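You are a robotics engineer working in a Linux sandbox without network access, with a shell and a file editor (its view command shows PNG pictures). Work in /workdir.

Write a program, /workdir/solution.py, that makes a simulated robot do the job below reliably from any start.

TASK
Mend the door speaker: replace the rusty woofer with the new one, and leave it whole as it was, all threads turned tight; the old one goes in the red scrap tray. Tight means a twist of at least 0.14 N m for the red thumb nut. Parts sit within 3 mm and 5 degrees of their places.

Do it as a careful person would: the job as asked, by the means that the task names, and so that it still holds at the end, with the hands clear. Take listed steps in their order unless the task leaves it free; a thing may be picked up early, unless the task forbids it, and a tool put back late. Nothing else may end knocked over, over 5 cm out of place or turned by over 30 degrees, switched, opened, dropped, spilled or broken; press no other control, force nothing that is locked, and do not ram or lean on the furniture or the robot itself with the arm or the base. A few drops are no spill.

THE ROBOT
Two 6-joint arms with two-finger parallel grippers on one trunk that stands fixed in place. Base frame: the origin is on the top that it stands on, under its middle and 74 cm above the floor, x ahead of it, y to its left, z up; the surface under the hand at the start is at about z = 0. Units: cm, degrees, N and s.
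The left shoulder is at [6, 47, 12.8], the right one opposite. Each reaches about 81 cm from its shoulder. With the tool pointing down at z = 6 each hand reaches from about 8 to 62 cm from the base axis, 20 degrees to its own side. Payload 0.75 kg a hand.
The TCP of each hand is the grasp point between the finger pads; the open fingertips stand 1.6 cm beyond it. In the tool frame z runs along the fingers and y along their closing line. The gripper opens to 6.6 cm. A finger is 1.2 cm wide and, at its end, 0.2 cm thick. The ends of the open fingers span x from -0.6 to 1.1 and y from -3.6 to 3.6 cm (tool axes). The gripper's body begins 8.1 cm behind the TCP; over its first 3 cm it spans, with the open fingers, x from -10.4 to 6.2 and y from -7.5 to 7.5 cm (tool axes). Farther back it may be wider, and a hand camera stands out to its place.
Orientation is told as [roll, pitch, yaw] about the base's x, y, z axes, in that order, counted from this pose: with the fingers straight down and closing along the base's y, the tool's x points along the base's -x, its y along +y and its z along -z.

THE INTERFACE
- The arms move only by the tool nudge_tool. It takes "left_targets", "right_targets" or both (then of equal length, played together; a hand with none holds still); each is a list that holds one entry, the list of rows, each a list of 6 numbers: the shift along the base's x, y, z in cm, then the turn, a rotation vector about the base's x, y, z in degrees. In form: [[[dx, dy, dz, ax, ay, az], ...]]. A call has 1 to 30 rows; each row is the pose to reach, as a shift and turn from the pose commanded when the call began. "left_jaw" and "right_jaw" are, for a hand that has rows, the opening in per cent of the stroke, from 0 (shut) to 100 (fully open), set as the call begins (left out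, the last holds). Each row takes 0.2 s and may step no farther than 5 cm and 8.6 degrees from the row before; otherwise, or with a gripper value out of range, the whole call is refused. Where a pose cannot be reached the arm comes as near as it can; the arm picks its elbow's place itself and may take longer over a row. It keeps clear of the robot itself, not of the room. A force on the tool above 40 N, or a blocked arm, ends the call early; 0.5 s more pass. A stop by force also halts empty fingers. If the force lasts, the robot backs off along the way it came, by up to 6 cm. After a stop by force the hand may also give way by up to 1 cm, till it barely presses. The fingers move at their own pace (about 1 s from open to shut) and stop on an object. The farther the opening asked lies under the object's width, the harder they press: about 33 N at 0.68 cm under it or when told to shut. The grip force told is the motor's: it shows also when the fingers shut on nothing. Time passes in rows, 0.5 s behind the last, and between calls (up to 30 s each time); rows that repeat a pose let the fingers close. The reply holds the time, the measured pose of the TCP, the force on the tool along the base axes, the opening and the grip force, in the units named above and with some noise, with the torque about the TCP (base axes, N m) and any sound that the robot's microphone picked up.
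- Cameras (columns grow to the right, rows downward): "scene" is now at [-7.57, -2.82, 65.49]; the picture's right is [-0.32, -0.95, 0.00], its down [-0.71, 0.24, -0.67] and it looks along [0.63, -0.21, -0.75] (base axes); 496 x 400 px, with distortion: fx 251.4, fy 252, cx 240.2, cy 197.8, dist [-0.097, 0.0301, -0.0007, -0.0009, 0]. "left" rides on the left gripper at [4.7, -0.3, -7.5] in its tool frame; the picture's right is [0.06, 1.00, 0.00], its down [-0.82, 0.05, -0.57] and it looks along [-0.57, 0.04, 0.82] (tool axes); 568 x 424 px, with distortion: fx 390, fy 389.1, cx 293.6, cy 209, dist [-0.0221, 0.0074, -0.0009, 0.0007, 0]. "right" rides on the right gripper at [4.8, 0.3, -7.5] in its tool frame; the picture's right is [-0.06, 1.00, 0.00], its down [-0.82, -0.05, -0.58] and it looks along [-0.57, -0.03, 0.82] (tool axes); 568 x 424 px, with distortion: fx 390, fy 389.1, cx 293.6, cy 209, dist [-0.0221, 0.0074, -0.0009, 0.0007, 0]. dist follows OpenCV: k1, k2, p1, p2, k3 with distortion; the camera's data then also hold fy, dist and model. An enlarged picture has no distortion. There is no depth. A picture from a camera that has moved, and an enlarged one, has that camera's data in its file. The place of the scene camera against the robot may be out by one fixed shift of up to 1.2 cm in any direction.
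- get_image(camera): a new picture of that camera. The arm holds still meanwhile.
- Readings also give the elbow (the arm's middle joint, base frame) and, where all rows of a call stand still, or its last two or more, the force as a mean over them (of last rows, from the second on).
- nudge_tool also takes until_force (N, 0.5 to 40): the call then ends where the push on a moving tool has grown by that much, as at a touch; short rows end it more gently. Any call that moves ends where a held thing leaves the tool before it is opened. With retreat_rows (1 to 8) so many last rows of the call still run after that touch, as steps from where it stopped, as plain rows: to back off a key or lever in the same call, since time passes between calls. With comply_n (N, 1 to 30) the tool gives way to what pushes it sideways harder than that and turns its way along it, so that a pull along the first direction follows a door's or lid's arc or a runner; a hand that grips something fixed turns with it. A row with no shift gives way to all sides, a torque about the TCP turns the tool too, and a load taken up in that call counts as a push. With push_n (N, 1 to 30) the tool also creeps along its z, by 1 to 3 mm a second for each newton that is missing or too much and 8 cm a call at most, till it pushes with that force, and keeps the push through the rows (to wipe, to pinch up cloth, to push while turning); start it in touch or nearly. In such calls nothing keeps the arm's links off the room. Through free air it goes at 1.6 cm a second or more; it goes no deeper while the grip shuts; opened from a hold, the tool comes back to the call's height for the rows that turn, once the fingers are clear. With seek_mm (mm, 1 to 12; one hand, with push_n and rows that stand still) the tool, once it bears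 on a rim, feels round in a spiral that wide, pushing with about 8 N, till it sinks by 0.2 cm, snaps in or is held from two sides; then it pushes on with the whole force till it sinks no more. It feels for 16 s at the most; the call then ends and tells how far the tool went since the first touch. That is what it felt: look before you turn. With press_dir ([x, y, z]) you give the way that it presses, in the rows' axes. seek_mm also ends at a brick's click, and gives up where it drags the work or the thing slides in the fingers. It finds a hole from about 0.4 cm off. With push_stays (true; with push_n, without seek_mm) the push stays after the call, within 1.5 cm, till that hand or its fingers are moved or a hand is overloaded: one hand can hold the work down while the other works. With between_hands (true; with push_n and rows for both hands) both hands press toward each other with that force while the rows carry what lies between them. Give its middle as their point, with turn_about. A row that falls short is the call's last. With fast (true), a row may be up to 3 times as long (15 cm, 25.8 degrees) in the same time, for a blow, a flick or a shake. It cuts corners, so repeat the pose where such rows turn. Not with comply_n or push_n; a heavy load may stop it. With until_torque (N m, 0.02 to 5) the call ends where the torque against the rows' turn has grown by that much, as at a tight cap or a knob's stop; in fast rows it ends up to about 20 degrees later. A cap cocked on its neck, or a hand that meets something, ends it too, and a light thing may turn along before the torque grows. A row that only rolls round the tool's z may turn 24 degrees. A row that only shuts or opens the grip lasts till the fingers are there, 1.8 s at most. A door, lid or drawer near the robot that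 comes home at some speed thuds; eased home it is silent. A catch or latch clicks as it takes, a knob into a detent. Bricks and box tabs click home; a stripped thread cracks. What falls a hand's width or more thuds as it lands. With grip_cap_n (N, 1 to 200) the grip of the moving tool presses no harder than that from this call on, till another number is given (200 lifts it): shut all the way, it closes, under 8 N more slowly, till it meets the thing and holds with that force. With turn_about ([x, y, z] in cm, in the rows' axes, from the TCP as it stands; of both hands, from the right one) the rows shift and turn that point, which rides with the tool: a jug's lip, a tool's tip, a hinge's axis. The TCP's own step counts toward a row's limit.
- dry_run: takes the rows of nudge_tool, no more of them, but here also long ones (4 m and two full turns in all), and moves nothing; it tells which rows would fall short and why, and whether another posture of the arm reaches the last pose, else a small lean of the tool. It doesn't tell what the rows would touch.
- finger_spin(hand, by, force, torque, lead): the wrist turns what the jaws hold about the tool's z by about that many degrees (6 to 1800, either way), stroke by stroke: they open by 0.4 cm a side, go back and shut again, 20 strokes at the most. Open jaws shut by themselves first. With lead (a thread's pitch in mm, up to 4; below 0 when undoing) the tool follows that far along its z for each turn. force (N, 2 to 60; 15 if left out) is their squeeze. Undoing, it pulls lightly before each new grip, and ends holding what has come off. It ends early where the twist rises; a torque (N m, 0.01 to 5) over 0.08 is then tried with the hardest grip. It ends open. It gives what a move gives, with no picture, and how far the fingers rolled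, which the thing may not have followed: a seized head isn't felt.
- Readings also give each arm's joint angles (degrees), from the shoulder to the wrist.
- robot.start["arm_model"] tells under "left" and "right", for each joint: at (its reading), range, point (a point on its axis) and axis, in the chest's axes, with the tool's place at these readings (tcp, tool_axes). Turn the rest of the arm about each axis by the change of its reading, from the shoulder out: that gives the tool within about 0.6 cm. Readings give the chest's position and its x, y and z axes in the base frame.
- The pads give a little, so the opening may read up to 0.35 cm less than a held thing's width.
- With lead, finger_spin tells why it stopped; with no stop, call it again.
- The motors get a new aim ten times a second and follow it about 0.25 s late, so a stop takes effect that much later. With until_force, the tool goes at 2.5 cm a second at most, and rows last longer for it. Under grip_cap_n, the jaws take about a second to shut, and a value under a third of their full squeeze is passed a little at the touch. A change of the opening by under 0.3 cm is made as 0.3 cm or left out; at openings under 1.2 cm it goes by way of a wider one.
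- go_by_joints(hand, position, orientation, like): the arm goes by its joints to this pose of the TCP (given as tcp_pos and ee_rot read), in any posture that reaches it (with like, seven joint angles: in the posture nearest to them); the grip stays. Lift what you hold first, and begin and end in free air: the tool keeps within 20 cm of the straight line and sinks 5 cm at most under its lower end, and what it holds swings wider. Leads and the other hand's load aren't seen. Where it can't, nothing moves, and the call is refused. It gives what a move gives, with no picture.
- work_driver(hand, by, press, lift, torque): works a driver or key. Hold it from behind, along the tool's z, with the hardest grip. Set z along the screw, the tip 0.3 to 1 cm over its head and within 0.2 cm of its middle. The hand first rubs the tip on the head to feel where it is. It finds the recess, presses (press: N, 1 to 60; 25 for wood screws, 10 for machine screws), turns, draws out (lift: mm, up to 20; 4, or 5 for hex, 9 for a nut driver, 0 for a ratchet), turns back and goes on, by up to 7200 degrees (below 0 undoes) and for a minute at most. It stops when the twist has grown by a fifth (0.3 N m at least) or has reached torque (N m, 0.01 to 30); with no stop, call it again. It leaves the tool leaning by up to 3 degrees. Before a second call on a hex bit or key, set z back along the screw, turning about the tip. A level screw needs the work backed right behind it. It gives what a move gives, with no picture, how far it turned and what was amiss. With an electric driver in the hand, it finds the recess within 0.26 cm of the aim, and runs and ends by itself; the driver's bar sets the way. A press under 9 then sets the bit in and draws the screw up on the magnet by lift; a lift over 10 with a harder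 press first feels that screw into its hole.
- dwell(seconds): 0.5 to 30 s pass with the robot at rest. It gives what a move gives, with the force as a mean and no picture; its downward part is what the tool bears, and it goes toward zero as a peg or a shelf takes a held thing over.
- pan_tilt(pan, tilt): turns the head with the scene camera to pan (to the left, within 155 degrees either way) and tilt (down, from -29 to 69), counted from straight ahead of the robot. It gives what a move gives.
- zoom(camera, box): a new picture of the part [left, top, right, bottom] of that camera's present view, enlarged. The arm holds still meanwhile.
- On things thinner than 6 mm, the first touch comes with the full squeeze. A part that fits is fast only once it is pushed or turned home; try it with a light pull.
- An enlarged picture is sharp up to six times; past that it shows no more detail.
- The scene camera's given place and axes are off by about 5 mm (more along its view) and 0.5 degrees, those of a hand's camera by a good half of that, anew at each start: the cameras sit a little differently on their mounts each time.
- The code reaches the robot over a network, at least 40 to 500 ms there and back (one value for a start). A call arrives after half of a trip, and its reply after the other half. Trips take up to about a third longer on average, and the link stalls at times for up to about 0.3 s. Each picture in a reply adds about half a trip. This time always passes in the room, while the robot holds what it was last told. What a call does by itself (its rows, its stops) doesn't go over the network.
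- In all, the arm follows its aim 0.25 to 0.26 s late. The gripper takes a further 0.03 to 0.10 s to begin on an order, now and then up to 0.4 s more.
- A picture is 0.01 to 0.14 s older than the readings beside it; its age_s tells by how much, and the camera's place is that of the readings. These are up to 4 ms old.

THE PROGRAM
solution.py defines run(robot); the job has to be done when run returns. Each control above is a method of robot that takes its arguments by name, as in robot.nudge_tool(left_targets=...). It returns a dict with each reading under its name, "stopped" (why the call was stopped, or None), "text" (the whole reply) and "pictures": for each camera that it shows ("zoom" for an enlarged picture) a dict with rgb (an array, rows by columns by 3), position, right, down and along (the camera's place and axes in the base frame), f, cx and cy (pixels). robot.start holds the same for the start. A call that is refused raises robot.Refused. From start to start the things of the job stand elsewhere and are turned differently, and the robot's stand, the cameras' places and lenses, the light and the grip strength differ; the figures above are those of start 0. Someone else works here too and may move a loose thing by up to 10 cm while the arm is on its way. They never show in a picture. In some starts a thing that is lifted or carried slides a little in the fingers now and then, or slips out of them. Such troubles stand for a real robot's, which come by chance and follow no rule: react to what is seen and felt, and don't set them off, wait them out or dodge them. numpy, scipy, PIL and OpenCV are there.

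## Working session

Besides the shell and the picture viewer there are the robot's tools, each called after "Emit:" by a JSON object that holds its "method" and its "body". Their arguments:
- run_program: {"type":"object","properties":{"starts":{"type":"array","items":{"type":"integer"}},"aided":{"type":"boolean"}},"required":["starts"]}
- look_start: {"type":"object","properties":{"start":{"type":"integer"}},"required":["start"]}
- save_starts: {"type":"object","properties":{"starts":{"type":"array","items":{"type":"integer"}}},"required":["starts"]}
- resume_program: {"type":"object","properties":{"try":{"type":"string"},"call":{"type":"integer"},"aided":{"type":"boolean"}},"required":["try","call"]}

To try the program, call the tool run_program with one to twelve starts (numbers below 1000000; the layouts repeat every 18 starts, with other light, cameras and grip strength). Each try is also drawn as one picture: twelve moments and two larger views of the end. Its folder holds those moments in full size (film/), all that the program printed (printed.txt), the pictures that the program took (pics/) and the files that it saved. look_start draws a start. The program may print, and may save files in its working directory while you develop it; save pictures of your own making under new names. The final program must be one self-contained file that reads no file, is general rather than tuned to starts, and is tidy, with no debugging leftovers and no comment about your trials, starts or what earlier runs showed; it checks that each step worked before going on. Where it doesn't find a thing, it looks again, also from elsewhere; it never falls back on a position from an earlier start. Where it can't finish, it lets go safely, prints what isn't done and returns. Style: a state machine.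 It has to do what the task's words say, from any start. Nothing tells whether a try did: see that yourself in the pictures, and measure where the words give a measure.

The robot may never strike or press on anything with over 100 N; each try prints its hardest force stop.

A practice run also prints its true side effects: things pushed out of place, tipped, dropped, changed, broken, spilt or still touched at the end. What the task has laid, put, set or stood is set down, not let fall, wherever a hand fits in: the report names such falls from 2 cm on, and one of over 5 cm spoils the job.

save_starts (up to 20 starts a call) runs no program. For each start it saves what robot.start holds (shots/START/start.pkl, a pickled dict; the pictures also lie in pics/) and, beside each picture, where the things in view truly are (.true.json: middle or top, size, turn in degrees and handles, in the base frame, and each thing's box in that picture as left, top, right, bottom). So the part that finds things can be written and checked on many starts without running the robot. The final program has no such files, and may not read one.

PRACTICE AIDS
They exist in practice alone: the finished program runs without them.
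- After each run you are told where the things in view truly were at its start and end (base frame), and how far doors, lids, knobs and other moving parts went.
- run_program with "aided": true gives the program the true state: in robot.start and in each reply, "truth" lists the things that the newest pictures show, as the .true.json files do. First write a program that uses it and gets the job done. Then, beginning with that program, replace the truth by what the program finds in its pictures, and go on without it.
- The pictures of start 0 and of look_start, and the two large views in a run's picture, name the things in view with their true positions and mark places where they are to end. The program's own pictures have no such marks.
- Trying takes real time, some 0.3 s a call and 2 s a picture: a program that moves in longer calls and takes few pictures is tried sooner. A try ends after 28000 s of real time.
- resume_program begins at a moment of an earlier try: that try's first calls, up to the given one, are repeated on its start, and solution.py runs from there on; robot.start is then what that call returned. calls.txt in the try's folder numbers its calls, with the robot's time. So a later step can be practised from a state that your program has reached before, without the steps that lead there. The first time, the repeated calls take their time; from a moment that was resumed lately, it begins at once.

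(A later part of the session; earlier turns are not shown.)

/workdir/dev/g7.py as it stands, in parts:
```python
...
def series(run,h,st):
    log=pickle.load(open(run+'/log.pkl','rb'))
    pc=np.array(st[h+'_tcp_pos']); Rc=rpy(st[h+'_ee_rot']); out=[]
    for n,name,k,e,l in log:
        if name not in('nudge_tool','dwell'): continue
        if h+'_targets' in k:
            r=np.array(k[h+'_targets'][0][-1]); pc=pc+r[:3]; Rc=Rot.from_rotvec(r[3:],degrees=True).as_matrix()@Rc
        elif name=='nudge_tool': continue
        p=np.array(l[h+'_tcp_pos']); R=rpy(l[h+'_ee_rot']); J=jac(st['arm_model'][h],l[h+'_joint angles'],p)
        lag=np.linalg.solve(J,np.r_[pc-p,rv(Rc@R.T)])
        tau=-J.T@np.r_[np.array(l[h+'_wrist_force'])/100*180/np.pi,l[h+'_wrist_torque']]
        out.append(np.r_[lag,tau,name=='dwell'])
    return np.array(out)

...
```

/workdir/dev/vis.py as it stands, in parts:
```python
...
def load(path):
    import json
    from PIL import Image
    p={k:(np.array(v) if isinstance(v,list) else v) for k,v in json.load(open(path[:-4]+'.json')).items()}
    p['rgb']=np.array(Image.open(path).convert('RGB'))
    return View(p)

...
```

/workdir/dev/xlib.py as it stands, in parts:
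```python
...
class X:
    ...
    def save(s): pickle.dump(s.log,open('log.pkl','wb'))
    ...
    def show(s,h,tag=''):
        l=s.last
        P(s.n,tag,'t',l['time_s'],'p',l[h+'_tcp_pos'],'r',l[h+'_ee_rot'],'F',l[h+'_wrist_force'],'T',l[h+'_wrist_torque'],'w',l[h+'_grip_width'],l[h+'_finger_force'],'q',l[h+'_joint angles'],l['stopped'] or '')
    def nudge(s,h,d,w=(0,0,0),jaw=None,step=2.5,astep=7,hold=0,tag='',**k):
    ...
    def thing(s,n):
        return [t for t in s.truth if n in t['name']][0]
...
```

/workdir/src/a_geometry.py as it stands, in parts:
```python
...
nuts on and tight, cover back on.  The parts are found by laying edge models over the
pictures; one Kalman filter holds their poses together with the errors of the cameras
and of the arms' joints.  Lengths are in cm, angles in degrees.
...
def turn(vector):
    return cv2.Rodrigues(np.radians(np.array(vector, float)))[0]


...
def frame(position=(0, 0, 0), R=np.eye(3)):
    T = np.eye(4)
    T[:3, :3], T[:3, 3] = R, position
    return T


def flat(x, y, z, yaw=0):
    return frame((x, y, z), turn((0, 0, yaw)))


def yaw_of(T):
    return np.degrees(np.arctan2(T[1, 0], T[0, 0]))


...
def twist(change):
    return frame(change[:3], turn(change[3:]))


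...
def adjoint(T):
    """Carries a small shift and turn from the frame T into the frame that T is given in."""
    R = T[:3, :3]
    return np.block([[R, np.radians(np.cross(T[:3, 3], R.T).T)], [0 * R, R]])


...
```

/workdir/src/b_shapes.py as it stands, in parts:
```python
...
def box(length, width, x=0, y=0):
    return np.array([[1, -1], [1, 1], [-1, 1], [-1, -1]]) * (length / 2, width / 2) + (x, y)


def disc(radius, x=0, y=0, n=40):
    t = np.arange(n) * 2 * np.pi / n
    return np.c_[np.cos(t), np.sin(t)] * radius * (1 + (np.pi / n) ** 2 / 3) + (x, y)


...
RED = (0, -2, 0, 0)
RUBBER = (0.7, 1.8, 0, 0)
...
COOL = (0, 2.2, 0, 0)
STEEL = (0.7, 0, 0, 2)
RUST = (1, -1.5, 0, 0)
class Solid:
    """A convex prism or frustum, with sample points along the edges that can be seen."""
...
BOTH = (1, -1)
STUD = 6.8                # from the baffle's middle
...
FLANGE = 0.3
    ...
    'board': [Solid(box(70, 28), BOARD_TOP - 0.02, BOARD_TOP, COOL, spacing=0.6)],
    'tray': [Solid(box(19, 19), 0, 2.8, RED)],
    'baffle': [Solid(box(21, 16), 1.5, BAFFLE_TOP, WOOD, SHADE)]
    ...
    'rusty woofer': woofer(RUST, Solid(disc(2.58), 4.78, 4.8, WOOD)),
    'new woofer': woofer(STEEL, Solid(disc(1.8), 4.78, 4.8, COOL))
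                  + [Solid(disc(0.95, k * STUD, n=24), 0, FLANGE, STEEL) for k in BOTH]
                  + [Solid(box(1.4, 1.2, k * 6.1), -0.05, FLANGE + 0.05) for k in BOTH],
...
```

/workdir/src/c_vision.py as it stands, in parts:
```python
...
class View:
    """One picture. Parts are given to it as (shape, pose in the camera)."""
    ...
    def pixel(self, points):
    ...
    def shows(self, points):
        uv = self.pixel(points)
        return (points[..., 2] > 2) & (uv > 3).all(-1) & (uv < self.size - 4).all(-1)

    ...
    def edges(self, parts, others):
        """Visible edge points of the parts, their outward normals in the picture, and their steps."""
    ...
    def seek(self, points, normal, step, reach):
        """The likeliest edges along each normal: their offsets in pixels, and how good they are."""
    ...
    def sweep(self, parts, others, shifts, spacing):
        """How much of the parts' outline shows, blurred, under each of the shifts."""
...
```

```bash
cd /workdir; cat > src/d_arm.py <<'E'


# ---------------------------------------------------------------- arms

class Trouble(Exception):
    """A step cannot be done."""


class Arm:
    """One arm: its readings, its joint model with the estimated offsets, and its moves.

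    Goals are true poses of the tool. A joint starts to move only when its command has
    crossed its friction band, so the command's lead over each joint is tracked and made up for.
    """
    JOINTS = [0, 1, 3, 4, 5, 6]
    BAND = np.array([0.1, 1.0, 0.42, 0.25, 0.3, 0.22])

    def __init__(self, robot, side):
        self.robot, self.side = robot, side
        self.hand = side + ' hand'
        model = robot.start['arm_model'][side]
        self.zero, self.limits, self.points, self.axes = (
            np.array(model[key])[self.JOINTS] for key in ('at', 'range', 'point', 'axis'))
        self.tip = frame(model['tcp'], Rotation.from_matrix(np.transpose(model['tool_axes'])).as_matrix())
        self.chest = frame(robot.start['chest position'], np.transpose(robot.start['chest axes']))
        self.shoulder = put(self.chest, self.points[1])
        self.offsets, self.lead, self.play = np.zeros(6), np.zeros(6), np.eye(4)
        self.travel = 0.0
        self.q = self.read = None
        self.note(robot.start)

    def chain(self, q):
        """The tool's pose at these joint angles, and what a degree of each joint does to it."""
        T, screws = self.chest, []
        for point, axis, angle in zip(self.points, self.axes, q - self.zero):
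            screws.append((put(T, point), T[:3, :3] @ axis))
            R = turn(axis * angle)
            T = T @ frame(point - R @ point, R)
        T = T @ self.tip
        points, axes = np.transpose(screws, (1, 0, 2))
        return T, np.vstack([np.radians(np.cross(axes, T[:3, 3] - points)).T, axes.T])

    def note(self, reply):
        side = self.side
        R = Rotation.from_euler('xyz', reply[side + '_ee_rot'], degrees=True).as_matrix()
        self.q = np.array(reply[side + '_joint angles'])[self.JOINTS]
        self.width = reply[side + '_grip_width']
        self.squeeze = reply[side + '_finger_force']
        self.force = np.array(reply[side + '_wrist_force'])
        self.update(frame(reply[side + '_tcp_pos'], R) @ DOWN)

    def update(self, read):
        """Takes a new read pose; it is finer than the joint readings, so these are fitted to it."""
        T, J = self.chain(self.q)
        self.q = self.q + solve(J.T @ J + 1e-4 * np.eye(6), J.T @ gap(read, T))
        if self.read is not None:
            moved = gap(read, self.read)
            self.lead = self.lead - solve(J.T @ J + 1e-4 * np.eye(6), J.T @ moved)
            self.travel += norm(moved[:3]) + norm(moved[3:]) / 4
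        self.read = read

    def tool(self):
        return self.chain(self.q + self.offsets)[0] @ self.play

    def joints_for(self, goal, margin=2):
        """The joint readings that put the tool at the goal, or None if it is out of reach."""
        q, goal = self.q + self.offsets, goal @ inv(self.play)
        for _ in range(40):
            T, J = self.chain(q)
            miss = gap(goal, T)
            if norm(miss) < 1e-3:
                q = (q - self.offsets + 180) % 360 - 180
                inside = (q > self.limits[:, 0] + margin) & (q < self.limits[:, 1] - margin)
                return q if inside.all() else None
            step = solve(J.T @ J + 1e-4 * np.eye(6), J.T @ miss)
            q = q + step / max(1, np.abs(step).max() / 25)
        return None

    def call(self, control, **arguments):
        reply = getattr(self.robot, control)(**arguments)
        self.note(reply)
        return reply

    def nudge(self, rows, jaw=None, **options):
        options[self.side + '_targets'] = [np.array(rows, float).tolist()]
        if jaw is not None:
            options[self.side + '_jaw'] = float(np.clip(jaw / 0.066, 0, 100))
        return self.call('nudge_tool', **options)

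    def drive(self, change, speed=12.0, rest=1, **options):
        """Changes the joints by so much, with the TCP on a straight line."""
        lead = self.lead.clip(-self.BAND, self.BAND)
        wanted = np.where(np.abs(change) > 0.03, np.sign(change) * self.BAND, lead)
        start, J = self.chain(self.q)
        whole = gap(self.chain(self.q + change)[0], start)
        n = int(np.clip(np.ceil(max(7.5 * norm(whole[:3]) / speed, np.abs(change).max() / 4.5)), 1, 30 - rest))
        rows = []
        for t in np.arange(1, n + 1) / n:
            t = t if n == 30 - rest else t * t * (3 - 2 * t)
            row = np.r_[t * whole[:3], gap(self.chain(self.q + t * change)[0], start)[3:]]
            rows.append(row + J @ (wanted - lead))
        before = self.q
        reply = self.nudge(rows + rows[-1:] * rest, **options)
        self.lead = wanted + change - (self.q - before)
        return reply

    def move(self, goal, **options):
        q = self.joints_for(goal)
        if q is None:
            raise Trouble(f'the {self.side} arm cannot reach {goal[:3, 3].round(1)}')
        return self.drive(q - self.q, **options)

    def settle(self, goal, within=0.04, level=0.7, tries=8):
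        """Creeps onto the goal. The shoulder sticks most, so small errors are left to the other joints."""
        for _ in range(tries):
            miss = gap(goal, self.tool())
            if norm(miss[:3] * (1, 1, 0.6)) < within and norm(miss[3:]) < level:
                return True
            J = self.chain(self.q + self.offsets)[1]
            change = solve(J, miss)
            if abs(change[1]) < level * 0.6:
                weights = np.array([20, 20, 20, 1, 1, 1])
                change = np.linalg.lstsq(J * weights[:, None] * (1, 0, 1, 1, 1, 1), miss * weights, rcond=None)[0]
            self.drive(change, speed=5)
        return False

    def jaws(self, opening, **options):
        self.nudge(np.zeros((2, 6)), jaw=opening, **options)
        return self.width
E
cat > src/e_belief.py <<'E'


# ---------------------------------------------------------------- where things are

def lying(shift, spin):
    """Doubt about a thing that stands on something level."""
    return np.array([shift, shift, 0.02, 0.05, 0.05, spin])


class Belief:
    """Cameras, hands and things as a tree of frames, with the joint covariance of their errors."""
    PLAY = np.array([0.06, 0.06, 0.06, 0.15, 0.15, 0.15])
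    ENOUGH = 0.55            # share of a thing's edge points that must lie on edges

    def __init__(self, robot, arms):
        self.robot, self.arms = robot, arms
        self.joints = {side + ' joints': arm for side, arm in arms.items()}
        names = ['scene', *arms, *self.joints, *(arm.hand for arm in arms.values()), *SHAPES]
        self.slot = {name: slice(6 * i, 6 * i + 6) for i, name in enumerate(names)}
        self.cov = np.zeros((6 * len(names),) * 2)
        self.parent, self.rest = {}, {}
        told = {name: View(name, picture).told for name, picture in robot.start['pictures'].items()}
        self.scene_told = told['scene']
        self.mounts = {side: inv(arm.read) @ told[side] for side, arm in arms.items()}
        self.place('scene', None, told['scene'], (0.7, 0.7, 0.9, 0.5, 0.5, 0.5))
        for side, arm in arms.items():
            self.place(side + ' joints', None, np.eye(4), (1.2, 1.2, 1.2, 3.5, 3.5, 4.5))
            self.place(arm.hand, side + ' joints', np.eye(4), self.PLAY)
            self.place(side, arm.hand, self.mounts[side], (0.2, 0.2, 0.45, 0.3, 0.3, 0.3))

    # The filter

    def place(self, name, parent, pose, doubt):
        """Starts a frame afresh at a pose in its parent."""
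        self.parent[name], self.rest[name] = parent, pose
        self.cov[self.slot[name]] = self.cov[:, self.slot[name]] = 0
        self.loosen(name, doubt)

    def loosen(self, name, doubt):
        self.cov[self.slot[name], self.slot[name]] += np.diag(np.square(doubt))

    def pose(self, name):
        if name is None:
            return np.eye(4)
        if name in self.joints:
            return self.joints[name].chain(self.joints[name].q + self.joints[name].offsets)[0]
        return self.pose(self.parent[name]) @ self.rest[name]

    def sway(self, name):
        """How each error in the filter moves a frame, as a twist about the base."""
        H = np.zeros((6, len(self.cov)))
        while name is not None:
            T = self.pose(name)
            if name in self.joints:
                arm = self.joints[name]
                H[:, self.slot[name]] = adjoint(frame(T[:3, 3])) @ arm.chain(arm.q + arm.offsets)[1]
            else:
                H[:, self.slot[name]] = adjoint(T)
            name = self.parent[name]
        return H

    def relative(self, name, other):
        return adjoint(inv(self.pose(name))) @ (self.sway(name) - self.sway(other))

    def absorb(self, H, fit, distance):
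        """Kalman update with a fit, whose weight is capped by what the shapes are true to."""
        floor = np.diag(np.r_[[0.015 + 0.0012 * distance] * 3, [0.12] * 3] ** 2)
        gain = self.cov @ H.T @ inv(np.eye(6) + fit.weight @ (H @ self.cov @ H.T + floor))
        change = gain @ fit.pull
        self.cov -= gain @ fit.weight @ H @ self.cov
        self.cov = (self.cov + self.cov.T) / 2
        for name in self.rest:
            if name in self.joints:
                self.joints[name].offsets += change[self.slot[name]]
            else:
                self.rest[name] = self.rest[name] @ twist(change[self.slot[name]])
        for arm in self.arms.values():
            arm.play = self.rest[arm.hand]

    def age(self, arm):
        """What the joint model does not explain of a hand's pose changes as the arm moves."""
        kept, slot = np.exp(-0.03 - arm.travel / 15), self.slot[arm.hand]
        self.rest[arm.hand] = arm.play = twist(kept * gap(arm.play, np.eye(4)))
        self.cov[slot] *= kept
        self.cov[:, slot] *= kept
        self.loosen(arm.hand, self.PLAY * np.sqrt(1 - kept ** 2))
        arm.travel = 0.0

    # Looking

    def picture(self, camera, name=None, half=None):
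        """A picture; with a name, one enlarged to half cm on either side of that thing."""
        view = View(camera, self.robot.get_image(camera=camera)['pictures'][camera])
        if camera in self.arms:
            self.arms[camera].update(view.told @ inv(self.mounts[camera]))
        for arm in self.arms.values():
            self.age(arm)
        view.aim = np.eye(4)
        if name is None:
            return view
        spot = put(inv(self.pose(camera)), self.pose(name)[:3, 3])
        extent = view.size / 2 * np.clip(2 * half * view.focal[0] / spot[2] / view.size[0], 1 / 6, 1)
        middle = view.pixel(spot).clip(extent, view.size - extent)
        corners = [int(v) for v in np.r_[middle - extent, middle + extent]]
        near = View(camera, self.robot.zoom(camera=camera, box=corners)['pictures']['zoom'])
        near.aim = inv(view.told) @ near.told
        return near

    def known(self):
        return [name for name in SHAPES if name in self.rest]

    def family(self, name):
        """A thing and those that sit fast on it."""
        return [name] + [n for n in self.known() if self.parent[n] == name]

    def parts(self, view, name):
        """What is fitted for a thing or a hand, and what may hide it, in the camera."""
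        back, mine, others = inv(self.pose(view.camera) @ view.aim), [], []
        for arm in self.arms.values():
            T = back @ arm.tool()
            shapes, into = (FINGERS, mine) if name == arm.hand else (FINGER_HULLS, others)
            into += [(WRIST_HULL, T)] + [(shapes[k], T @ flat(0, k * arm.width / 2, 0)) for k in BOTH]
        family = self.family(name) if name in SHAPES else []
        mine += [(SHAPES[n], back @ self.pose(n)) for n in family]
        return mine, others + [(SHAPES[n], back @ self.pose(n)) for n in self.known() if n not in family]

    def see(self, view, name, slack=None):
        """Fits a thing where it is believed to be and, with slack, also near there. True if it shows."""
        mine, others = self.parts(view, name)
        H = self.relative(name, view.camera)
        cov = H @ self.cov @ H.T
        fit = view.fit(mine, others, cov)
        if slack is not None and fit.share < 0.9:
            wide = view.fit(mine, others, cov + np.diag(np.square(slack)))
            if wide.share >= self.ENOUGH and wide.hits > 1.08 * fit.hits + 3:
                self.loosen(name, slack)
                fit = wide
        if fit.share >= self.ENOUGH:
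            self.absorb(H, fit, norm(mine[0][1][:3, 3]))
        return fit.share >= self.ENOUGH

    def over(self, name, points, inset=0.0):
        """Which points lie over a thing's footprint, at least inset from its edge."""
        half = SHAPES[name][0].corners[0, :2] * (1, -1)
        return (np.abs(put(inv(self.pose(name)), points)[..., :2]) < half - inset).all(-1)

    def floor(self, points, name):
        """The height of what a thing would stand on at these points."""
        height = np.zeros(len(points))
        for below, top in (('board', BOARD_TOP), ('tray', 0.4), ('baffle', BAFFLE_TOP)):
            if below == name:
                break
            if below in self.rest:
                height[self.over(below, points)] = self.pose(below)[2, 3] + top
        return height

    def search(self, view, name, centre, radius, stance=np.eye(4)):
        """Looks for a thing on any level surface within radius of centre. True if it is found."""
        before = self.parent.get(name), self.rest.get(name), self.cov.copy()
        size = max(np.abs(solid.corners[:, :2]).max() for solid in SHAPES[name])
        spacing = np.clip(size / 7, 0.4, 2.5)
        line = np.arange(-radius, radius + 0.01, spacing)
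        spots = np.array([(x, y, 0) for x in line for y in line if np.hypot(x, y) <= radius]) + (*centre[:2], 0)
        spots[:, 2] = self.floor(spots, name)
        yaws = np.linspace(0, 180, int(np.pi * size / spacing), endpoint=False) if size > 2 else [0]
        shifts = (spots - (*centre[:2], BOARD_TOP)) @ (self.pose(view.camera) @ view.aim)[:3, :3]
        scores, doubt = [], lying(spacing, 90 / len(yaws) if size > 2 else 0)
        for yaw in yaws:
            self.place(name, None, flat(*centre[:2], BOARD_TOP, yaw) @ stance, doubt)
            scores.append(view.sweep(*self.parts(view, name), shifts, spacing))
        scores, found = np.array(scores), []
        for _ in range(4):
            i, j = np.unravel_index(scores.argmax(), scores.shape)
            turned = np.abs((np.array(yaws) - yaws[i] + 90) % 180 - 90)
            scores[np.ix_(turned < 20, norm(spots - spots[j], axis=1) < 3 * spacing)] = 0
            self.place(name, None, flat(*spots[j], yaws[i]) @ stance, doubt)
            H = self.relative(name, view.camera)
            fit = view.fit(*self.parts(view, name), H @ self.cov @ H.T)
            found.append((fit.hits * fit.share * (fit.share >= self.ENOUGH), self.rest[name]))
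        score, pose = max(found, key=lambda pair: pair[0])
        self.place(name, None, pose, doubt)
        if score and self.see(view, name):
            return True
        self.parent[name], self.rest[name], self.cov = before
        if self.rest[name] is None:
            del self.rest[name]
        return False
E
cat > dev/dbg.py <<'E'
# appended to the core in development: drawing
def overlay(view,mine,others,scale=1.5):
    pts,n,st=view.edges(mine,others)
    im=cv2.resize(view.rgb.astype(np.uint8),None,fx=scale,fy=scale,interpolation=cv2.INTER_CUBIC)
    return mark(im,view,pts,n,st,scale)
def mark(im,view,pts,n,st,scale):
    if len(pts):
        off,good=view.seek(pts,n,st,3); ok=((good>0)&(abs(off)<1.2)).any(1)
        for p,o in zip(view.pixel(pts),ok): cv2.circle(im,tuple(np.round(((p+0.5)*scale-0.5)*16).astype(int)),12,(0,255,0) if o else (0,200,255),-1,cv2.LINE_AA,4)
    return im
def overlay_all(b,view,names,scale=1.5):
    im=cv2.resize(view.rgb.astype(np.uint8),None,fx=scale,fy=scale,interpolation=cv2.INTER_CUBIC)
    for n in names: mark(im,view,*view.edges(*b.parts(view,n)),scale)
    return im
def sheet(ims,cols,w=760,path='/tmp/m.png'):
    from PIL import Image
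    h=int(w*424/568); ims=[cv2.resize(i,(w,h),interpolation=cv2.INTER_AREA) for i in ims]
    ims+=[ims[0]*0]*(-len(ims)%cols)
    Image.fromarray(np.vstack([np.hstack(ims[i:i+cols]) for i in range(0,len(ims),cols)])).save(path)
np.set_printoptions(precision=2,suppress=True,linewidth=200)
E
cat > dev/core.py <<'E'
import glob
exec(compile(''.join(open(f).read() for f in sorted(glob.glob('/workdir/src/*.py')))+open('/workdir/dev/dbg.py').read(),'/tmp/core_all.py','exec'))
open('/tmp/core_all.py','w').write(''.join(open(f).read() for f in sorted(glob.glob('/workdir/src/*.py')))+open('/workdir/dev/dbg.py').read())
E
cat > dev/t1.py <<'E'
import sys,pickle,json,time; sys.path.insert(0,'/workdir/dev')
from core import *
class Fake:
    def __init__(s,st): s.start=st
    def get_image(s,camera): return s.start
ims=[]
for s in range(18):
    st=pickle.load(open(f'shots/{s}/start.pkl','rb')); r=Fake(st)
    t={a['name']:a for a in json.load(open(f'shots/{s}/pics/000_scene.true.json'))['things']}
    arms={h:Arm(r,h) for h in('left','right')}; b=Belief(r,arms); v=b.picture('scene'); t0=time.time()
    ok=[b.search(v,'board',(33,-10),20)]
    b.place('baffle',None,np.eye(4),np.zeros(6)); b.place('cover','baffle',flat(0,0,BAFFLE_TOP),np.zeros(6))
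    ok+=[b.search(v,'baffle',b.pose('board')[:3,3],25), b.search(v,'tray',b.pose('board')[:3,3],40), b.search(v,'new woofer',b.pose('board')[:3,3],40)]
    o=''
    for n,m in(('board','green work board'),('baffle','speaker baffle'),('tray','red scrap tray'),('new woofer','new woofer')):
        if n in b.rest: T=b.pose(n); o+=f' {T[:2,3]-t[m]["centre"][:2]} {(yaw_of(T)-t[m]["yaw"]+90)%180-90:.1f}|'
    print(s,ok,o,round(time.time()-t0,1))
    if s in(0,7,8,13): ims.append(overlay_all(b,v,[n for n in b.known() if n!='cover'],3)[300:1000,250:1200])
sheet(ims,2)
E
python3 dev/t1.py
```

```text
0 [True, True, True, True]  [ 1.35 -1.1 ] 0.5| [ 1.19 -1.14] 0.3| [ 1.68 -1.76] -89.6| [ 1.09 -1.  ] 0.2| 5.1
1 [True, True, True, True]  [ 0.32 -1.31] -0.1| [ 0.19 -1.48] -0.1| [ 0.43 -2.  ] -89.3| [ 0.28 -1.28] 0.6| 4.6
2 [True, True, True, True]  [ 0.17 -0.63] -0.1| [-0.02 -0.87] -0.3| [ 0.25 -1.43] 89.8| [ 0.23 -0.65] -0.5| 4.5
3 [True, True, True, True]  [ 0.52 -0.69] -0.0| [ 0.4  -1.01] -0.1| [ 0.65 -1.54] 89.9| [ 0.44 -0.69] -0.2| 4.7
4 [True, True, True, False]  [ 1.01 -0.18] 0.1| [ 0.9 -0.5] 0.2| [ 1.24 -1.02] -89.6| 4.1
5 [True, True, True, False]  [-0.01  0.08] 0.1| [-0.19 -0.13] -0.0| [ 0.15 -0.61] -89.9| 4.5
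6 [True, True, True, True]  [ 1.01 -1.72] -0.2| [ 0.84 -1.91] -0.3| [ 1.1  -2.44] -1.3| [ 1.06 -1.74] 0.1| 4.7
7 [True, True, True, False]  [ 1.03 -0.07] 0.6| [ 0.95 -0.26] 0.7| [ 1.5  -0.85] 0.2| 4.8
8 [True, True, True, False]  [-0.56  0.51] 0.2| [-0.76  0.6 ] 0.4| [-0.37  0.26] 2.1| 4.7
9 [True, True, True, True]  [-0.31  1.59] 0.5| [-0.28  1.22] 0.5| [0.14 0.71] -89.5| [-0.47  1.57] -0.5| 5.0
10 [True, True, True, True]  [-0.    0.66] 0.9| [-0.15  0.7 ] 0.8| [0.43 0.35] 0.7| [-0.39  0.87] 1.6| 5.2
11 [True, True, True, True]  [-0.27  0.16] -0.6| [-0.37 -0.19] -0.7| [-0.4 -0.7] -1.2| [-0.01  0.12] -1.7| 5.0
12 [True, True, True, True]  [-1.57 -0.24] 0.4| [-1.6  -0.59] 0.3| [-1.24 -1.08] -89.1| [-1.73 -0.31] 0.4| 5.3
13 [True, True, True, False]  [-0.36  0.43] 0.8| [-0.52  0.42] 0.8| [-0.05  0.17] -89.4| 4.2
14 [True, True, True, True]  [-0.22 -0.65] 0.5| [-0.38 -0.86] 0.3| [ 0.07 -1.37] -89.6| [-0.46 -0.61] 0.1| 4.8
15 [True, True, True, True]  [ 1.66 -0.15] 0.1| [ 1.51 -0.37] -0.0| [ 1.83 -0.94] -0.3| [ 1.61 -0.16] 0.9| 4.8
16 [True, True, True, False]  [1.22 0.31] -0.1| [1.07 0.26] -0.2| [1.21 0.  ] 89.6| 4.6
17 [True, True, True, True]  [ 0.13 -0.23] -0.2| [ 0.   -0.28] -0.2| [ 0.22 -0.65] -0.7| [ 0.23 -0.19] -0.8| 5.2
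```

View /tmp/m.png

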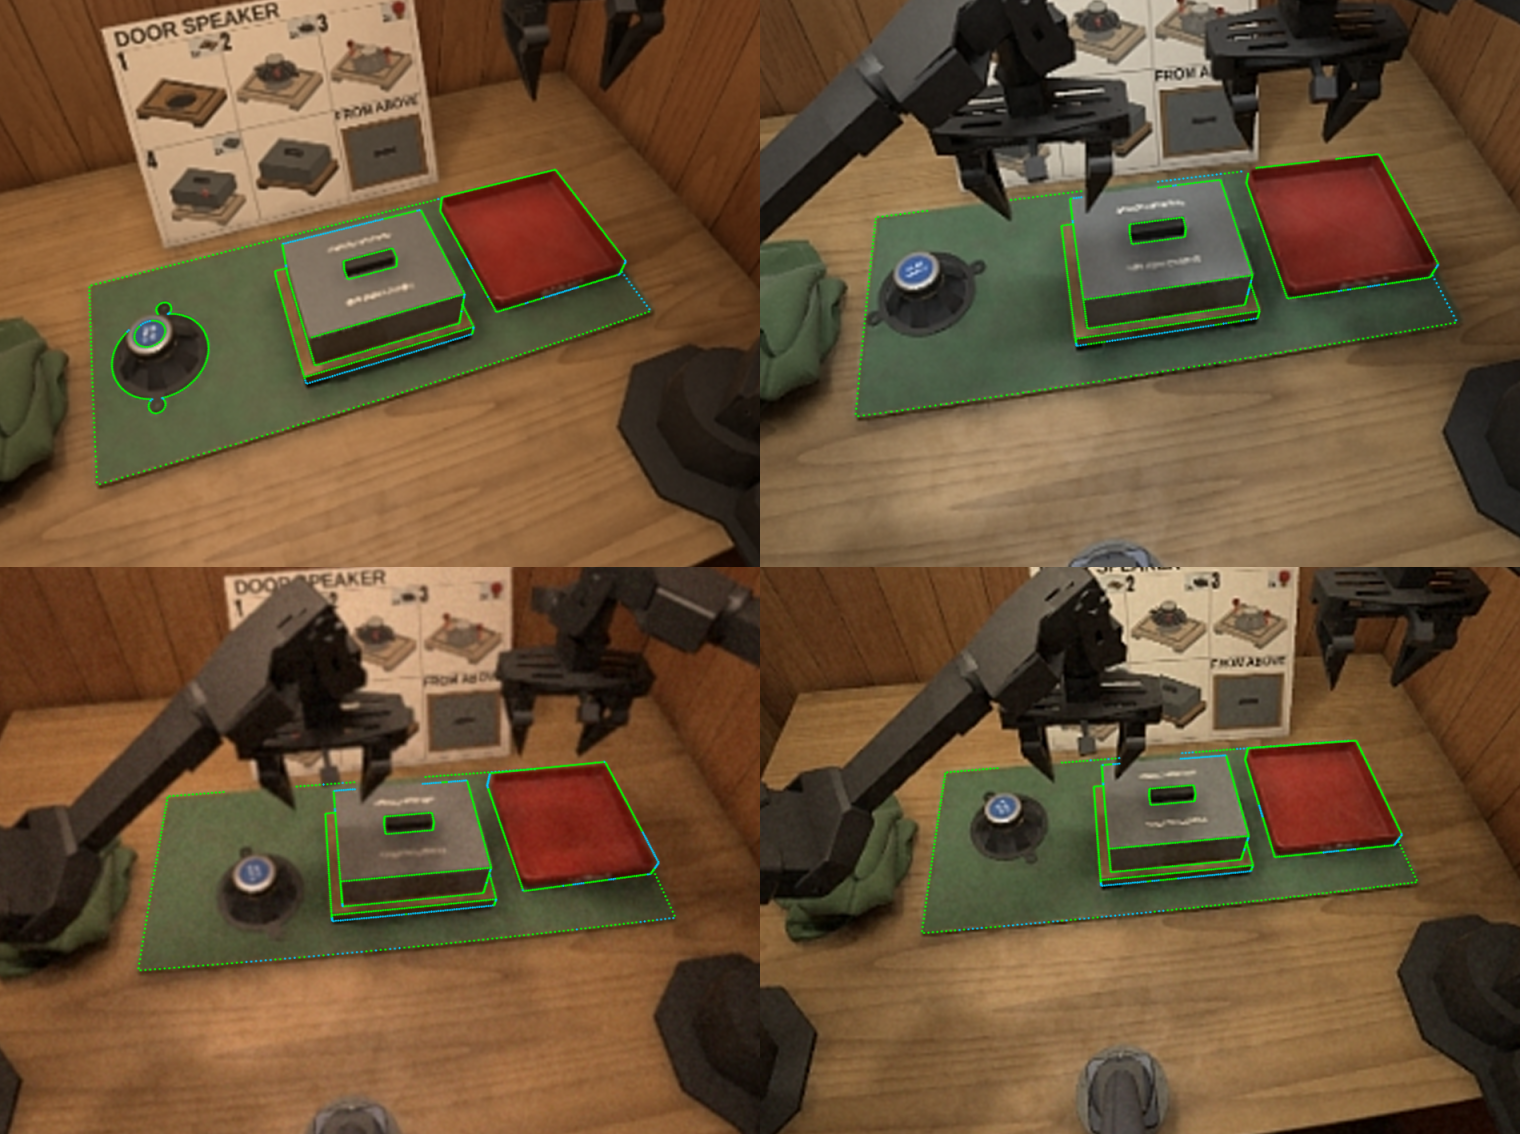

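```bash
cd /workdir; ls runs/009_start7/pics/*.png | xargs -n1 basename | tr '\n' ' '; cat dev/e6.py; python3 - <<'E'
import sys; sys.path.insert(0,'/workdir/dev')
from geo import *
import glob
ims=[]
for s in (0,1,7):
    fs=sorted(glob.glob(f'runs/009_start{s}/pics/*left.png'))
    ims+=[load(f).rgb.astype(np.uint8) for f in (fs[1],fs[3],fs[5])]
sheet(ims,3,500)
E
```

```text
000_left.png 000_right.png 000_scene.png 004_scene.png 005_zoom.png 006_scene.png 007_zoom.png 008_scene.png 009_zoom.png 011_right.png 014_right.png 016_right.png 018_right.png 021_right.png 023_right.png 025_right.png 028_right.png 030_right.png 033_right.png 035_right.png 038_right.png 040_right.png 042_right.png 045_right.png 047_right.png 049_right.png 052_right.png 054_right.png 056_right.png 058_right.png 061_right.png 063_right.png 065_right.png 068_right.png 072_left.png 075_left.png 077_left.png 079_left.png 082_left.png 084_left.png 087_left.png 089_left.png 091_left.png 095_left.png 098_left.png 100_left.png def run(robot):
    x=X(robot); h='right'; g='left'
    try:
        c=np.array(x.thing('cover')['centre']); c[2]=0
        w=np.array(x.thing('woofer')['centre']); w[2]=0
        x.goto(g,[28,40,30],[0,0,0],step=3)
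        x.goto(h,[25,-42,30],[0,0,0],step=3)
        x.zoom_at('scene',c+[0,0,5],42)
        x.zoom_at('scene',c+[0,0,5],17)
        x.zoom_at('scene',w+[0,0,3],11)
        for p,a in [((-6,0,30),(0,0,0)),((-8,0,22),(0,0,0)),((-12,3,18),(0,0,0)),((-6,-6,22),(0,0,45)),((0,-8,22),(0,0,90)),((0,-12,17),(0,0,90)),((0,-4,30),(0,0,90)),
                    ((4,-6,22),(0,0,135)),((6,0,22),(0,0,170)),((0,-16,18),lean(90,[1,0,0],15)),((-5,-14,20),(0,0,60)),((-4,6,22),(0,0,-45)),((0,7,22),(0,0,-90)),((0,11,17),(0,0,-90)),((-14,8,16),(0,0,-30)),
                    ((-16,-4,14),(0,0,10)),((-8,0,22),(0,0,0)),((-10,0,22),(0,-10,0)),((-6,0,22),(0,10,0)),((-8,0,22),(10,0,0)),((-8,0,22),(0,0,0))]:
            x.goto(h,c+p,a,step=3); x.call('get_image',camera=h)
        for j in (60,30,0,100):
            x.nudge(h,[0,0,0],jaw=j); x.call('get_image',camera=h)
        x.goto(h,[25,-42,30],[0,0,0],step=3)
        for p,a in [((0,20,26),(0,0,-60)),((0,16,20),(0,0,-90)),((0,22,16),(0,0,-90)),((-10,16,18),(0,0,-45)),((0,14,22),lean(-90,[1,0,0],-15)),((0,12,24),lean(0,[1,0,0],-30)),((0,12,22),lean(90,[1,0,0],-40)),((0,12,16),lean(90,[1,0,0],-30)),((0,12,11),lean(90,[1,0,0],-30))]:
            x.goto(g,c+p,a,step=3); x.call('get_image',camera=g)
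        x.goto(g,c+[0,22,24],lean(90,[1,0,0],-20),step=3)
        for p,a in [((-4,0,20),(0,0,0)),((-2,0,14),(0,0,0)),((0,3,16),(0,0,-70))]:
            x.goto(g,w+p,a,step=3); x.call('get_image',camera=g)
        pickle.dump({k:v for k,v in robot.start.items()},open('start.pkl','wb'))
    finally: x.save()
```

View /tmp/m.png

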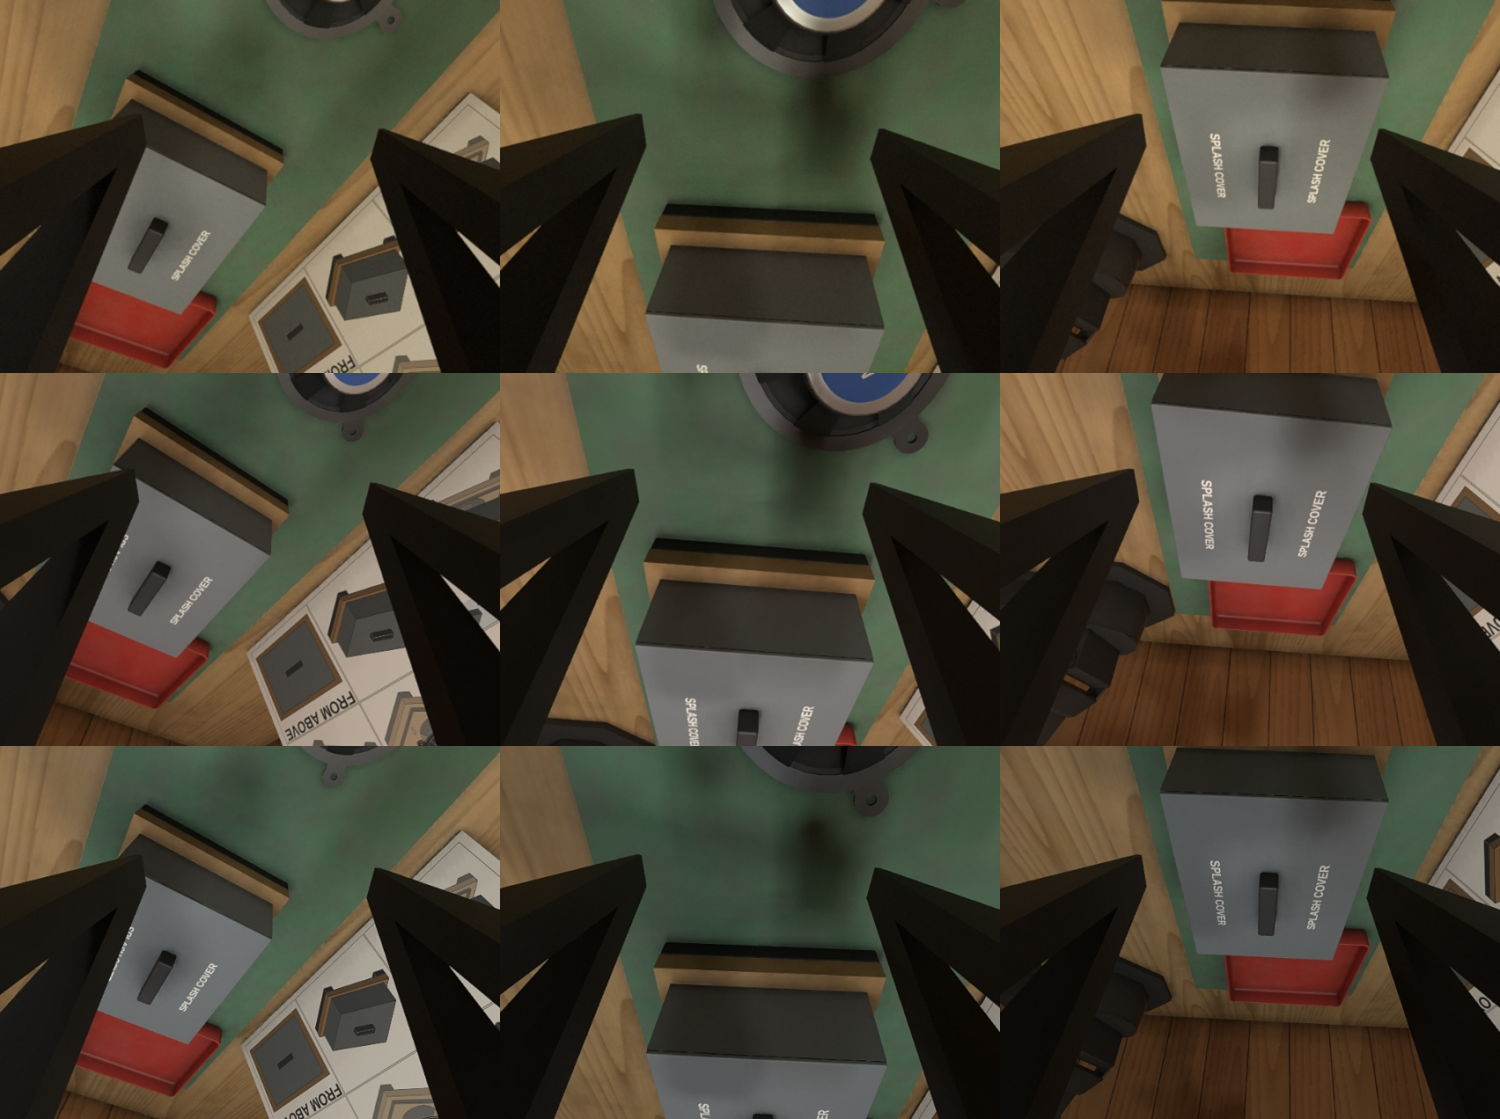

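```bash
cd /workdir; python3 - <<'E'
import sys; sys.path.insert(0,'/workdir/dev')
from geo import *
import glob
ims=[]
for s in (0,1,7):
    fs=sorted(glob.glob(f'runs/009_start{s}/pics/*left.png'))
    ims+=[load(f).rgb.astype(np.uint8) for f in (fs[-3],fs[-2],sorted(glob.glob(f'runs/009_start{s}/pics/*zoom.png'))[-1])]
sheet(ims,3,500)
E
```

```text
(no output)
```

View /tmp/m.png

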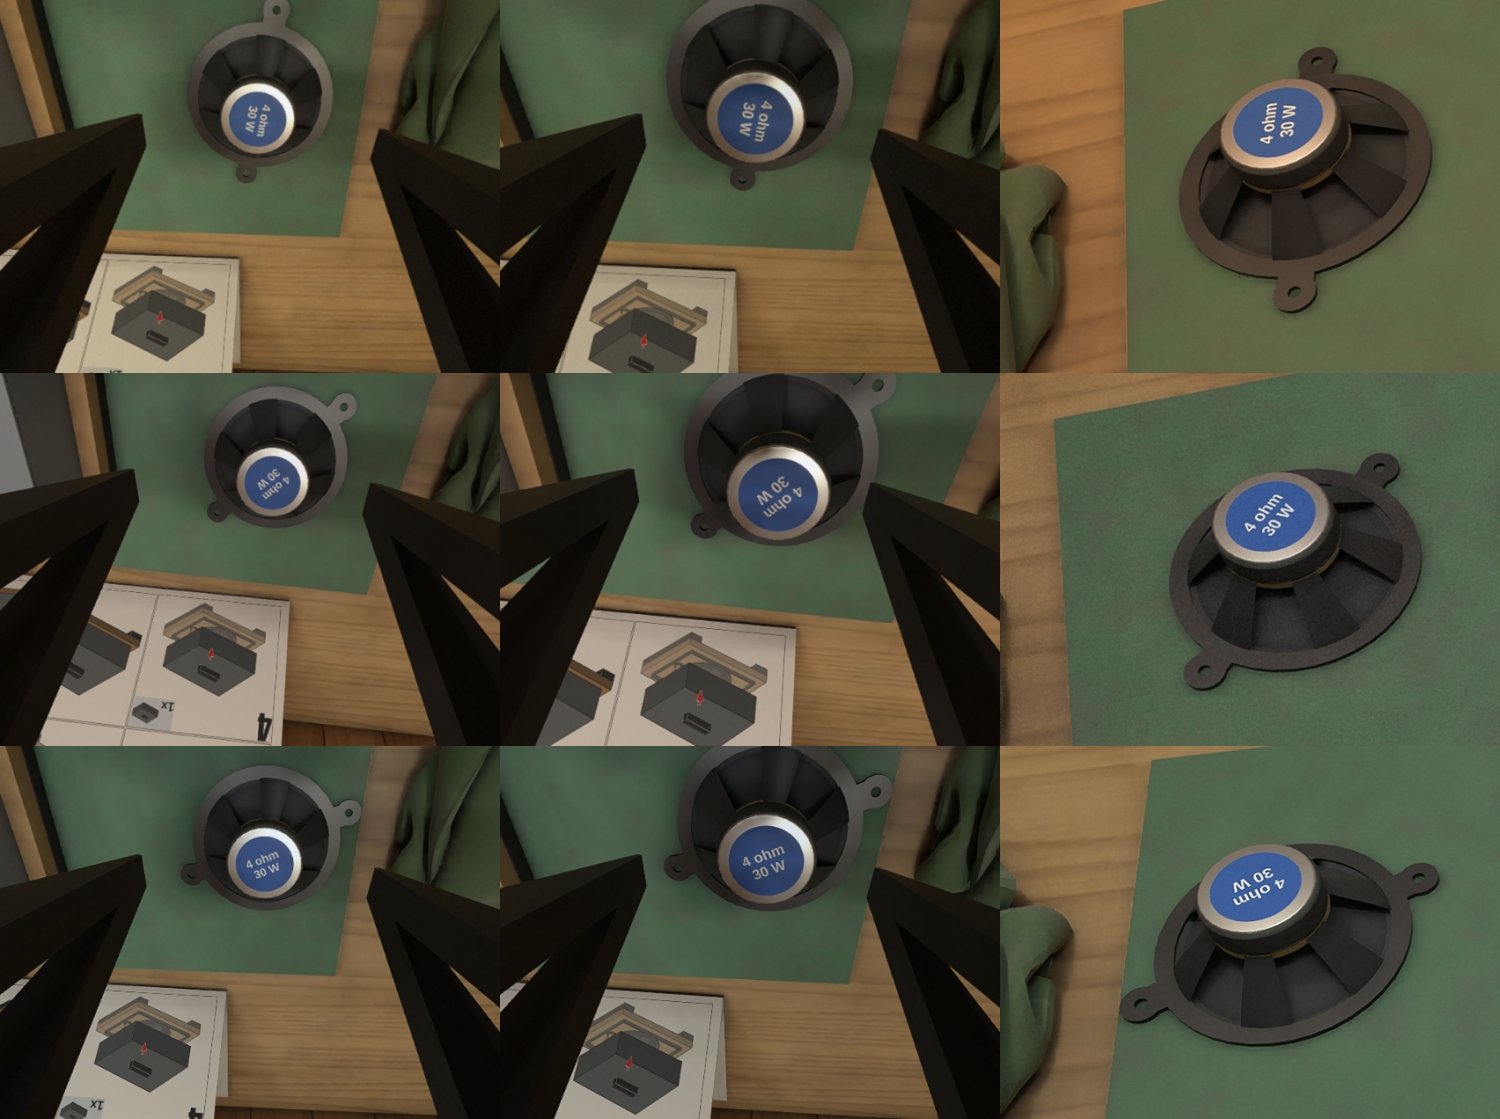

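```bash
cd /workdir; python3 - <<'E'
import re
p='src/b_shapes.py'; s=open(p).read()
s=s.replace("STEEL = (0.7, 0, 0, 2)","STEEL = (0.8, 0, 0.3, 3.5)")
s=s.replace("Solid(disc(1.8), 4.78, 4.8, COOL))","Solid(disc(1.8), 4.78, 4.8, RUBBER, spacing=0.15))")
s=s.replace("Solid(disc(0.95, k * STUD, n=24), 0, FLANGE, STEEL) for k in BOTH]","Solid(disc(0.95, k * STUD, n=24), 0, FLANGE, STEEL, spacing=0.14) for k in BOTH]")
s=s.replace("'tray': [Solid(box(19, 19), 0, 2.8, RED)]","'tray': [Solid(box(18.4, 18.4), 0, 2.8, RED, high=box(19, 19))]")
open(p,'w').write(s)
p='src/e_belief.py'; s=open(p).read()
s=s.replace("spacing = np.clip(size / 7, 0.4, 2.5)","spacing = np.clip(min(size / 7, radius / 8), 0.4, 2.5)")
open(p,'w').write(s)
E
python3 dev/t1.py; python3 - <<'E'
import sys,pickle,json,time; sys.path.insert(0,'/workdir/dev')
from core import *
import geo,glob
ims=[]
for s in (0,1,7):
    f=sorted(glob.glob(f'runs/009_start{s}/pics/*right.png'))
    ims+=[geo.load(f[i]).rgb.astype(np.uint8) for i in (7,14)][:2 if s==0 else 0]
    ims+=[cv2.resize(geo.load(sorted(glob.glob(f'runs/009_start{s}/pics/*zoom.png'))[0]).rgb.astype(np.uint8),None,fx=2,fy=2)][:s!=1]
sheet(ims,2)
E
```

```text
0 [True, True, True, True]  [ 1.67 -0.76] 0.2| [ 1.49 -0.83] 0.0| [ 1.7  -1.05] -0.5| [ 1.51 -0.68] 0.1| 5.5
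1 [True, True, True, True]  [ 0.8  -0.93] -0.4| [ 0.63 -1.11] -0.4| [ 0.53 -1.36] -0.1| [ 0.89 -0.95] 0.3| 4.8
2 [True, True, True, True]  [ 0.46 -0.18] -0.3| [ 0.21 -0.48] -0.6| [ 0.19 -0.72] -1.1| [ 0.61 -0.28] -0.8| 4.5
3 [True, True, True, True]  [ 0.5  -0.52] -0.2| [ 0.35 -0.88] -0.2| [ 0.32 -1.09] 90.0| [ 0.46 -0.56] -0.3| 5.3
4 [True, True, True, True]  [1.34 0.18] -0.2| [ 1.18 -0.17] -0.1| [ 1.25 -0.34] -0.4| [1.31 0.13] 0.0| 5.2
5 [True, True, True, True]  [0.36 0.46] -0.2| [0.13 0.23] -0.4| [0.14 0.16] 89.2| [0.32 0.42] 0.1| 5.7
6 [True, True, True, True]  [ 0.96 -1.69] -0.2| [ 0.78 -1.89] -0.3| [ 1.41 -2.37] -5.0| [ 1.   -1.71] -0.2| 5.3
7 [True, True, True, True]  [0.94 0.19] 1.1| [ 0.85 -0.  ] 1.2| [ 1.21 -0.3 ] -88.0| [0.32 0.17] 0.4| 5.8
8 [True, True, True, False]  [-0.26  0.78] 0.1| [-0.44  0.81] 0.3| [-0.33  0.72] 0.6| 5.5
9 [True, True, True, True]  [-0.06  1.8 ] 0.3| [-0.09  1.35] 0.2| [-0.01  1.2 ] -89.6| [-0.17  1.71] -0.5| 5.6
10 [True, True, True, True]  [-0.03  1.14] 0.7| [-0.17  1.11] 0.7| [0.08 1.11] -89.4| [-0.38  1.3 ] 1.0| 5.5
11 [True, True, True, True]  [-0.24  0.02] -0.4| [-0.35 -0.31] -0.5| [-0.52 -0.57] -0.3| [-0.09 -0.04] -0.5| 4.7
12 [True, True, True, True]  [-0.78  0.32] -0.1| [-0.9  -0.02] -0.2| [-0.94 -0.08] 89.7| [-0.78  0.19] 0.0| 5.5
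13 [True, True, True, False]  [-0.08  0.5 ] 0.5| [-0.25  0.42] 0.5| [-0.11  0.49] -0.4| 4.8
14 [True, True, True, True]  [ 0.06 -0.25] 0.2| [-0.16 -0.48] 0.1| [-0.03 -0.64] -0.4| [-0.08 -0.26] 0.1| 5.3
15 [True, True, True, True]  [ 1.61 -0.24] 0.0| [ 1.46 -0.51] -0.2| [ 1.48 -0.77] -89.7| [ 1.62 -0.3 ] -0.6| 5.5
16 [True, True, True, True]  [1.42 0.35] -0.5| [1.27 0.26] -0.5| [1.06 0.31] -1.1| [1.49 0.37] -0.3| 5.6
17 [True, True, True, True]  [ 0.13 -0.08] -0.3| [ 0.01 -0.16] -0.4| [-0.03 -0.21] -0.8| [ 0.28 -0.07] -0.6| 6.1
```

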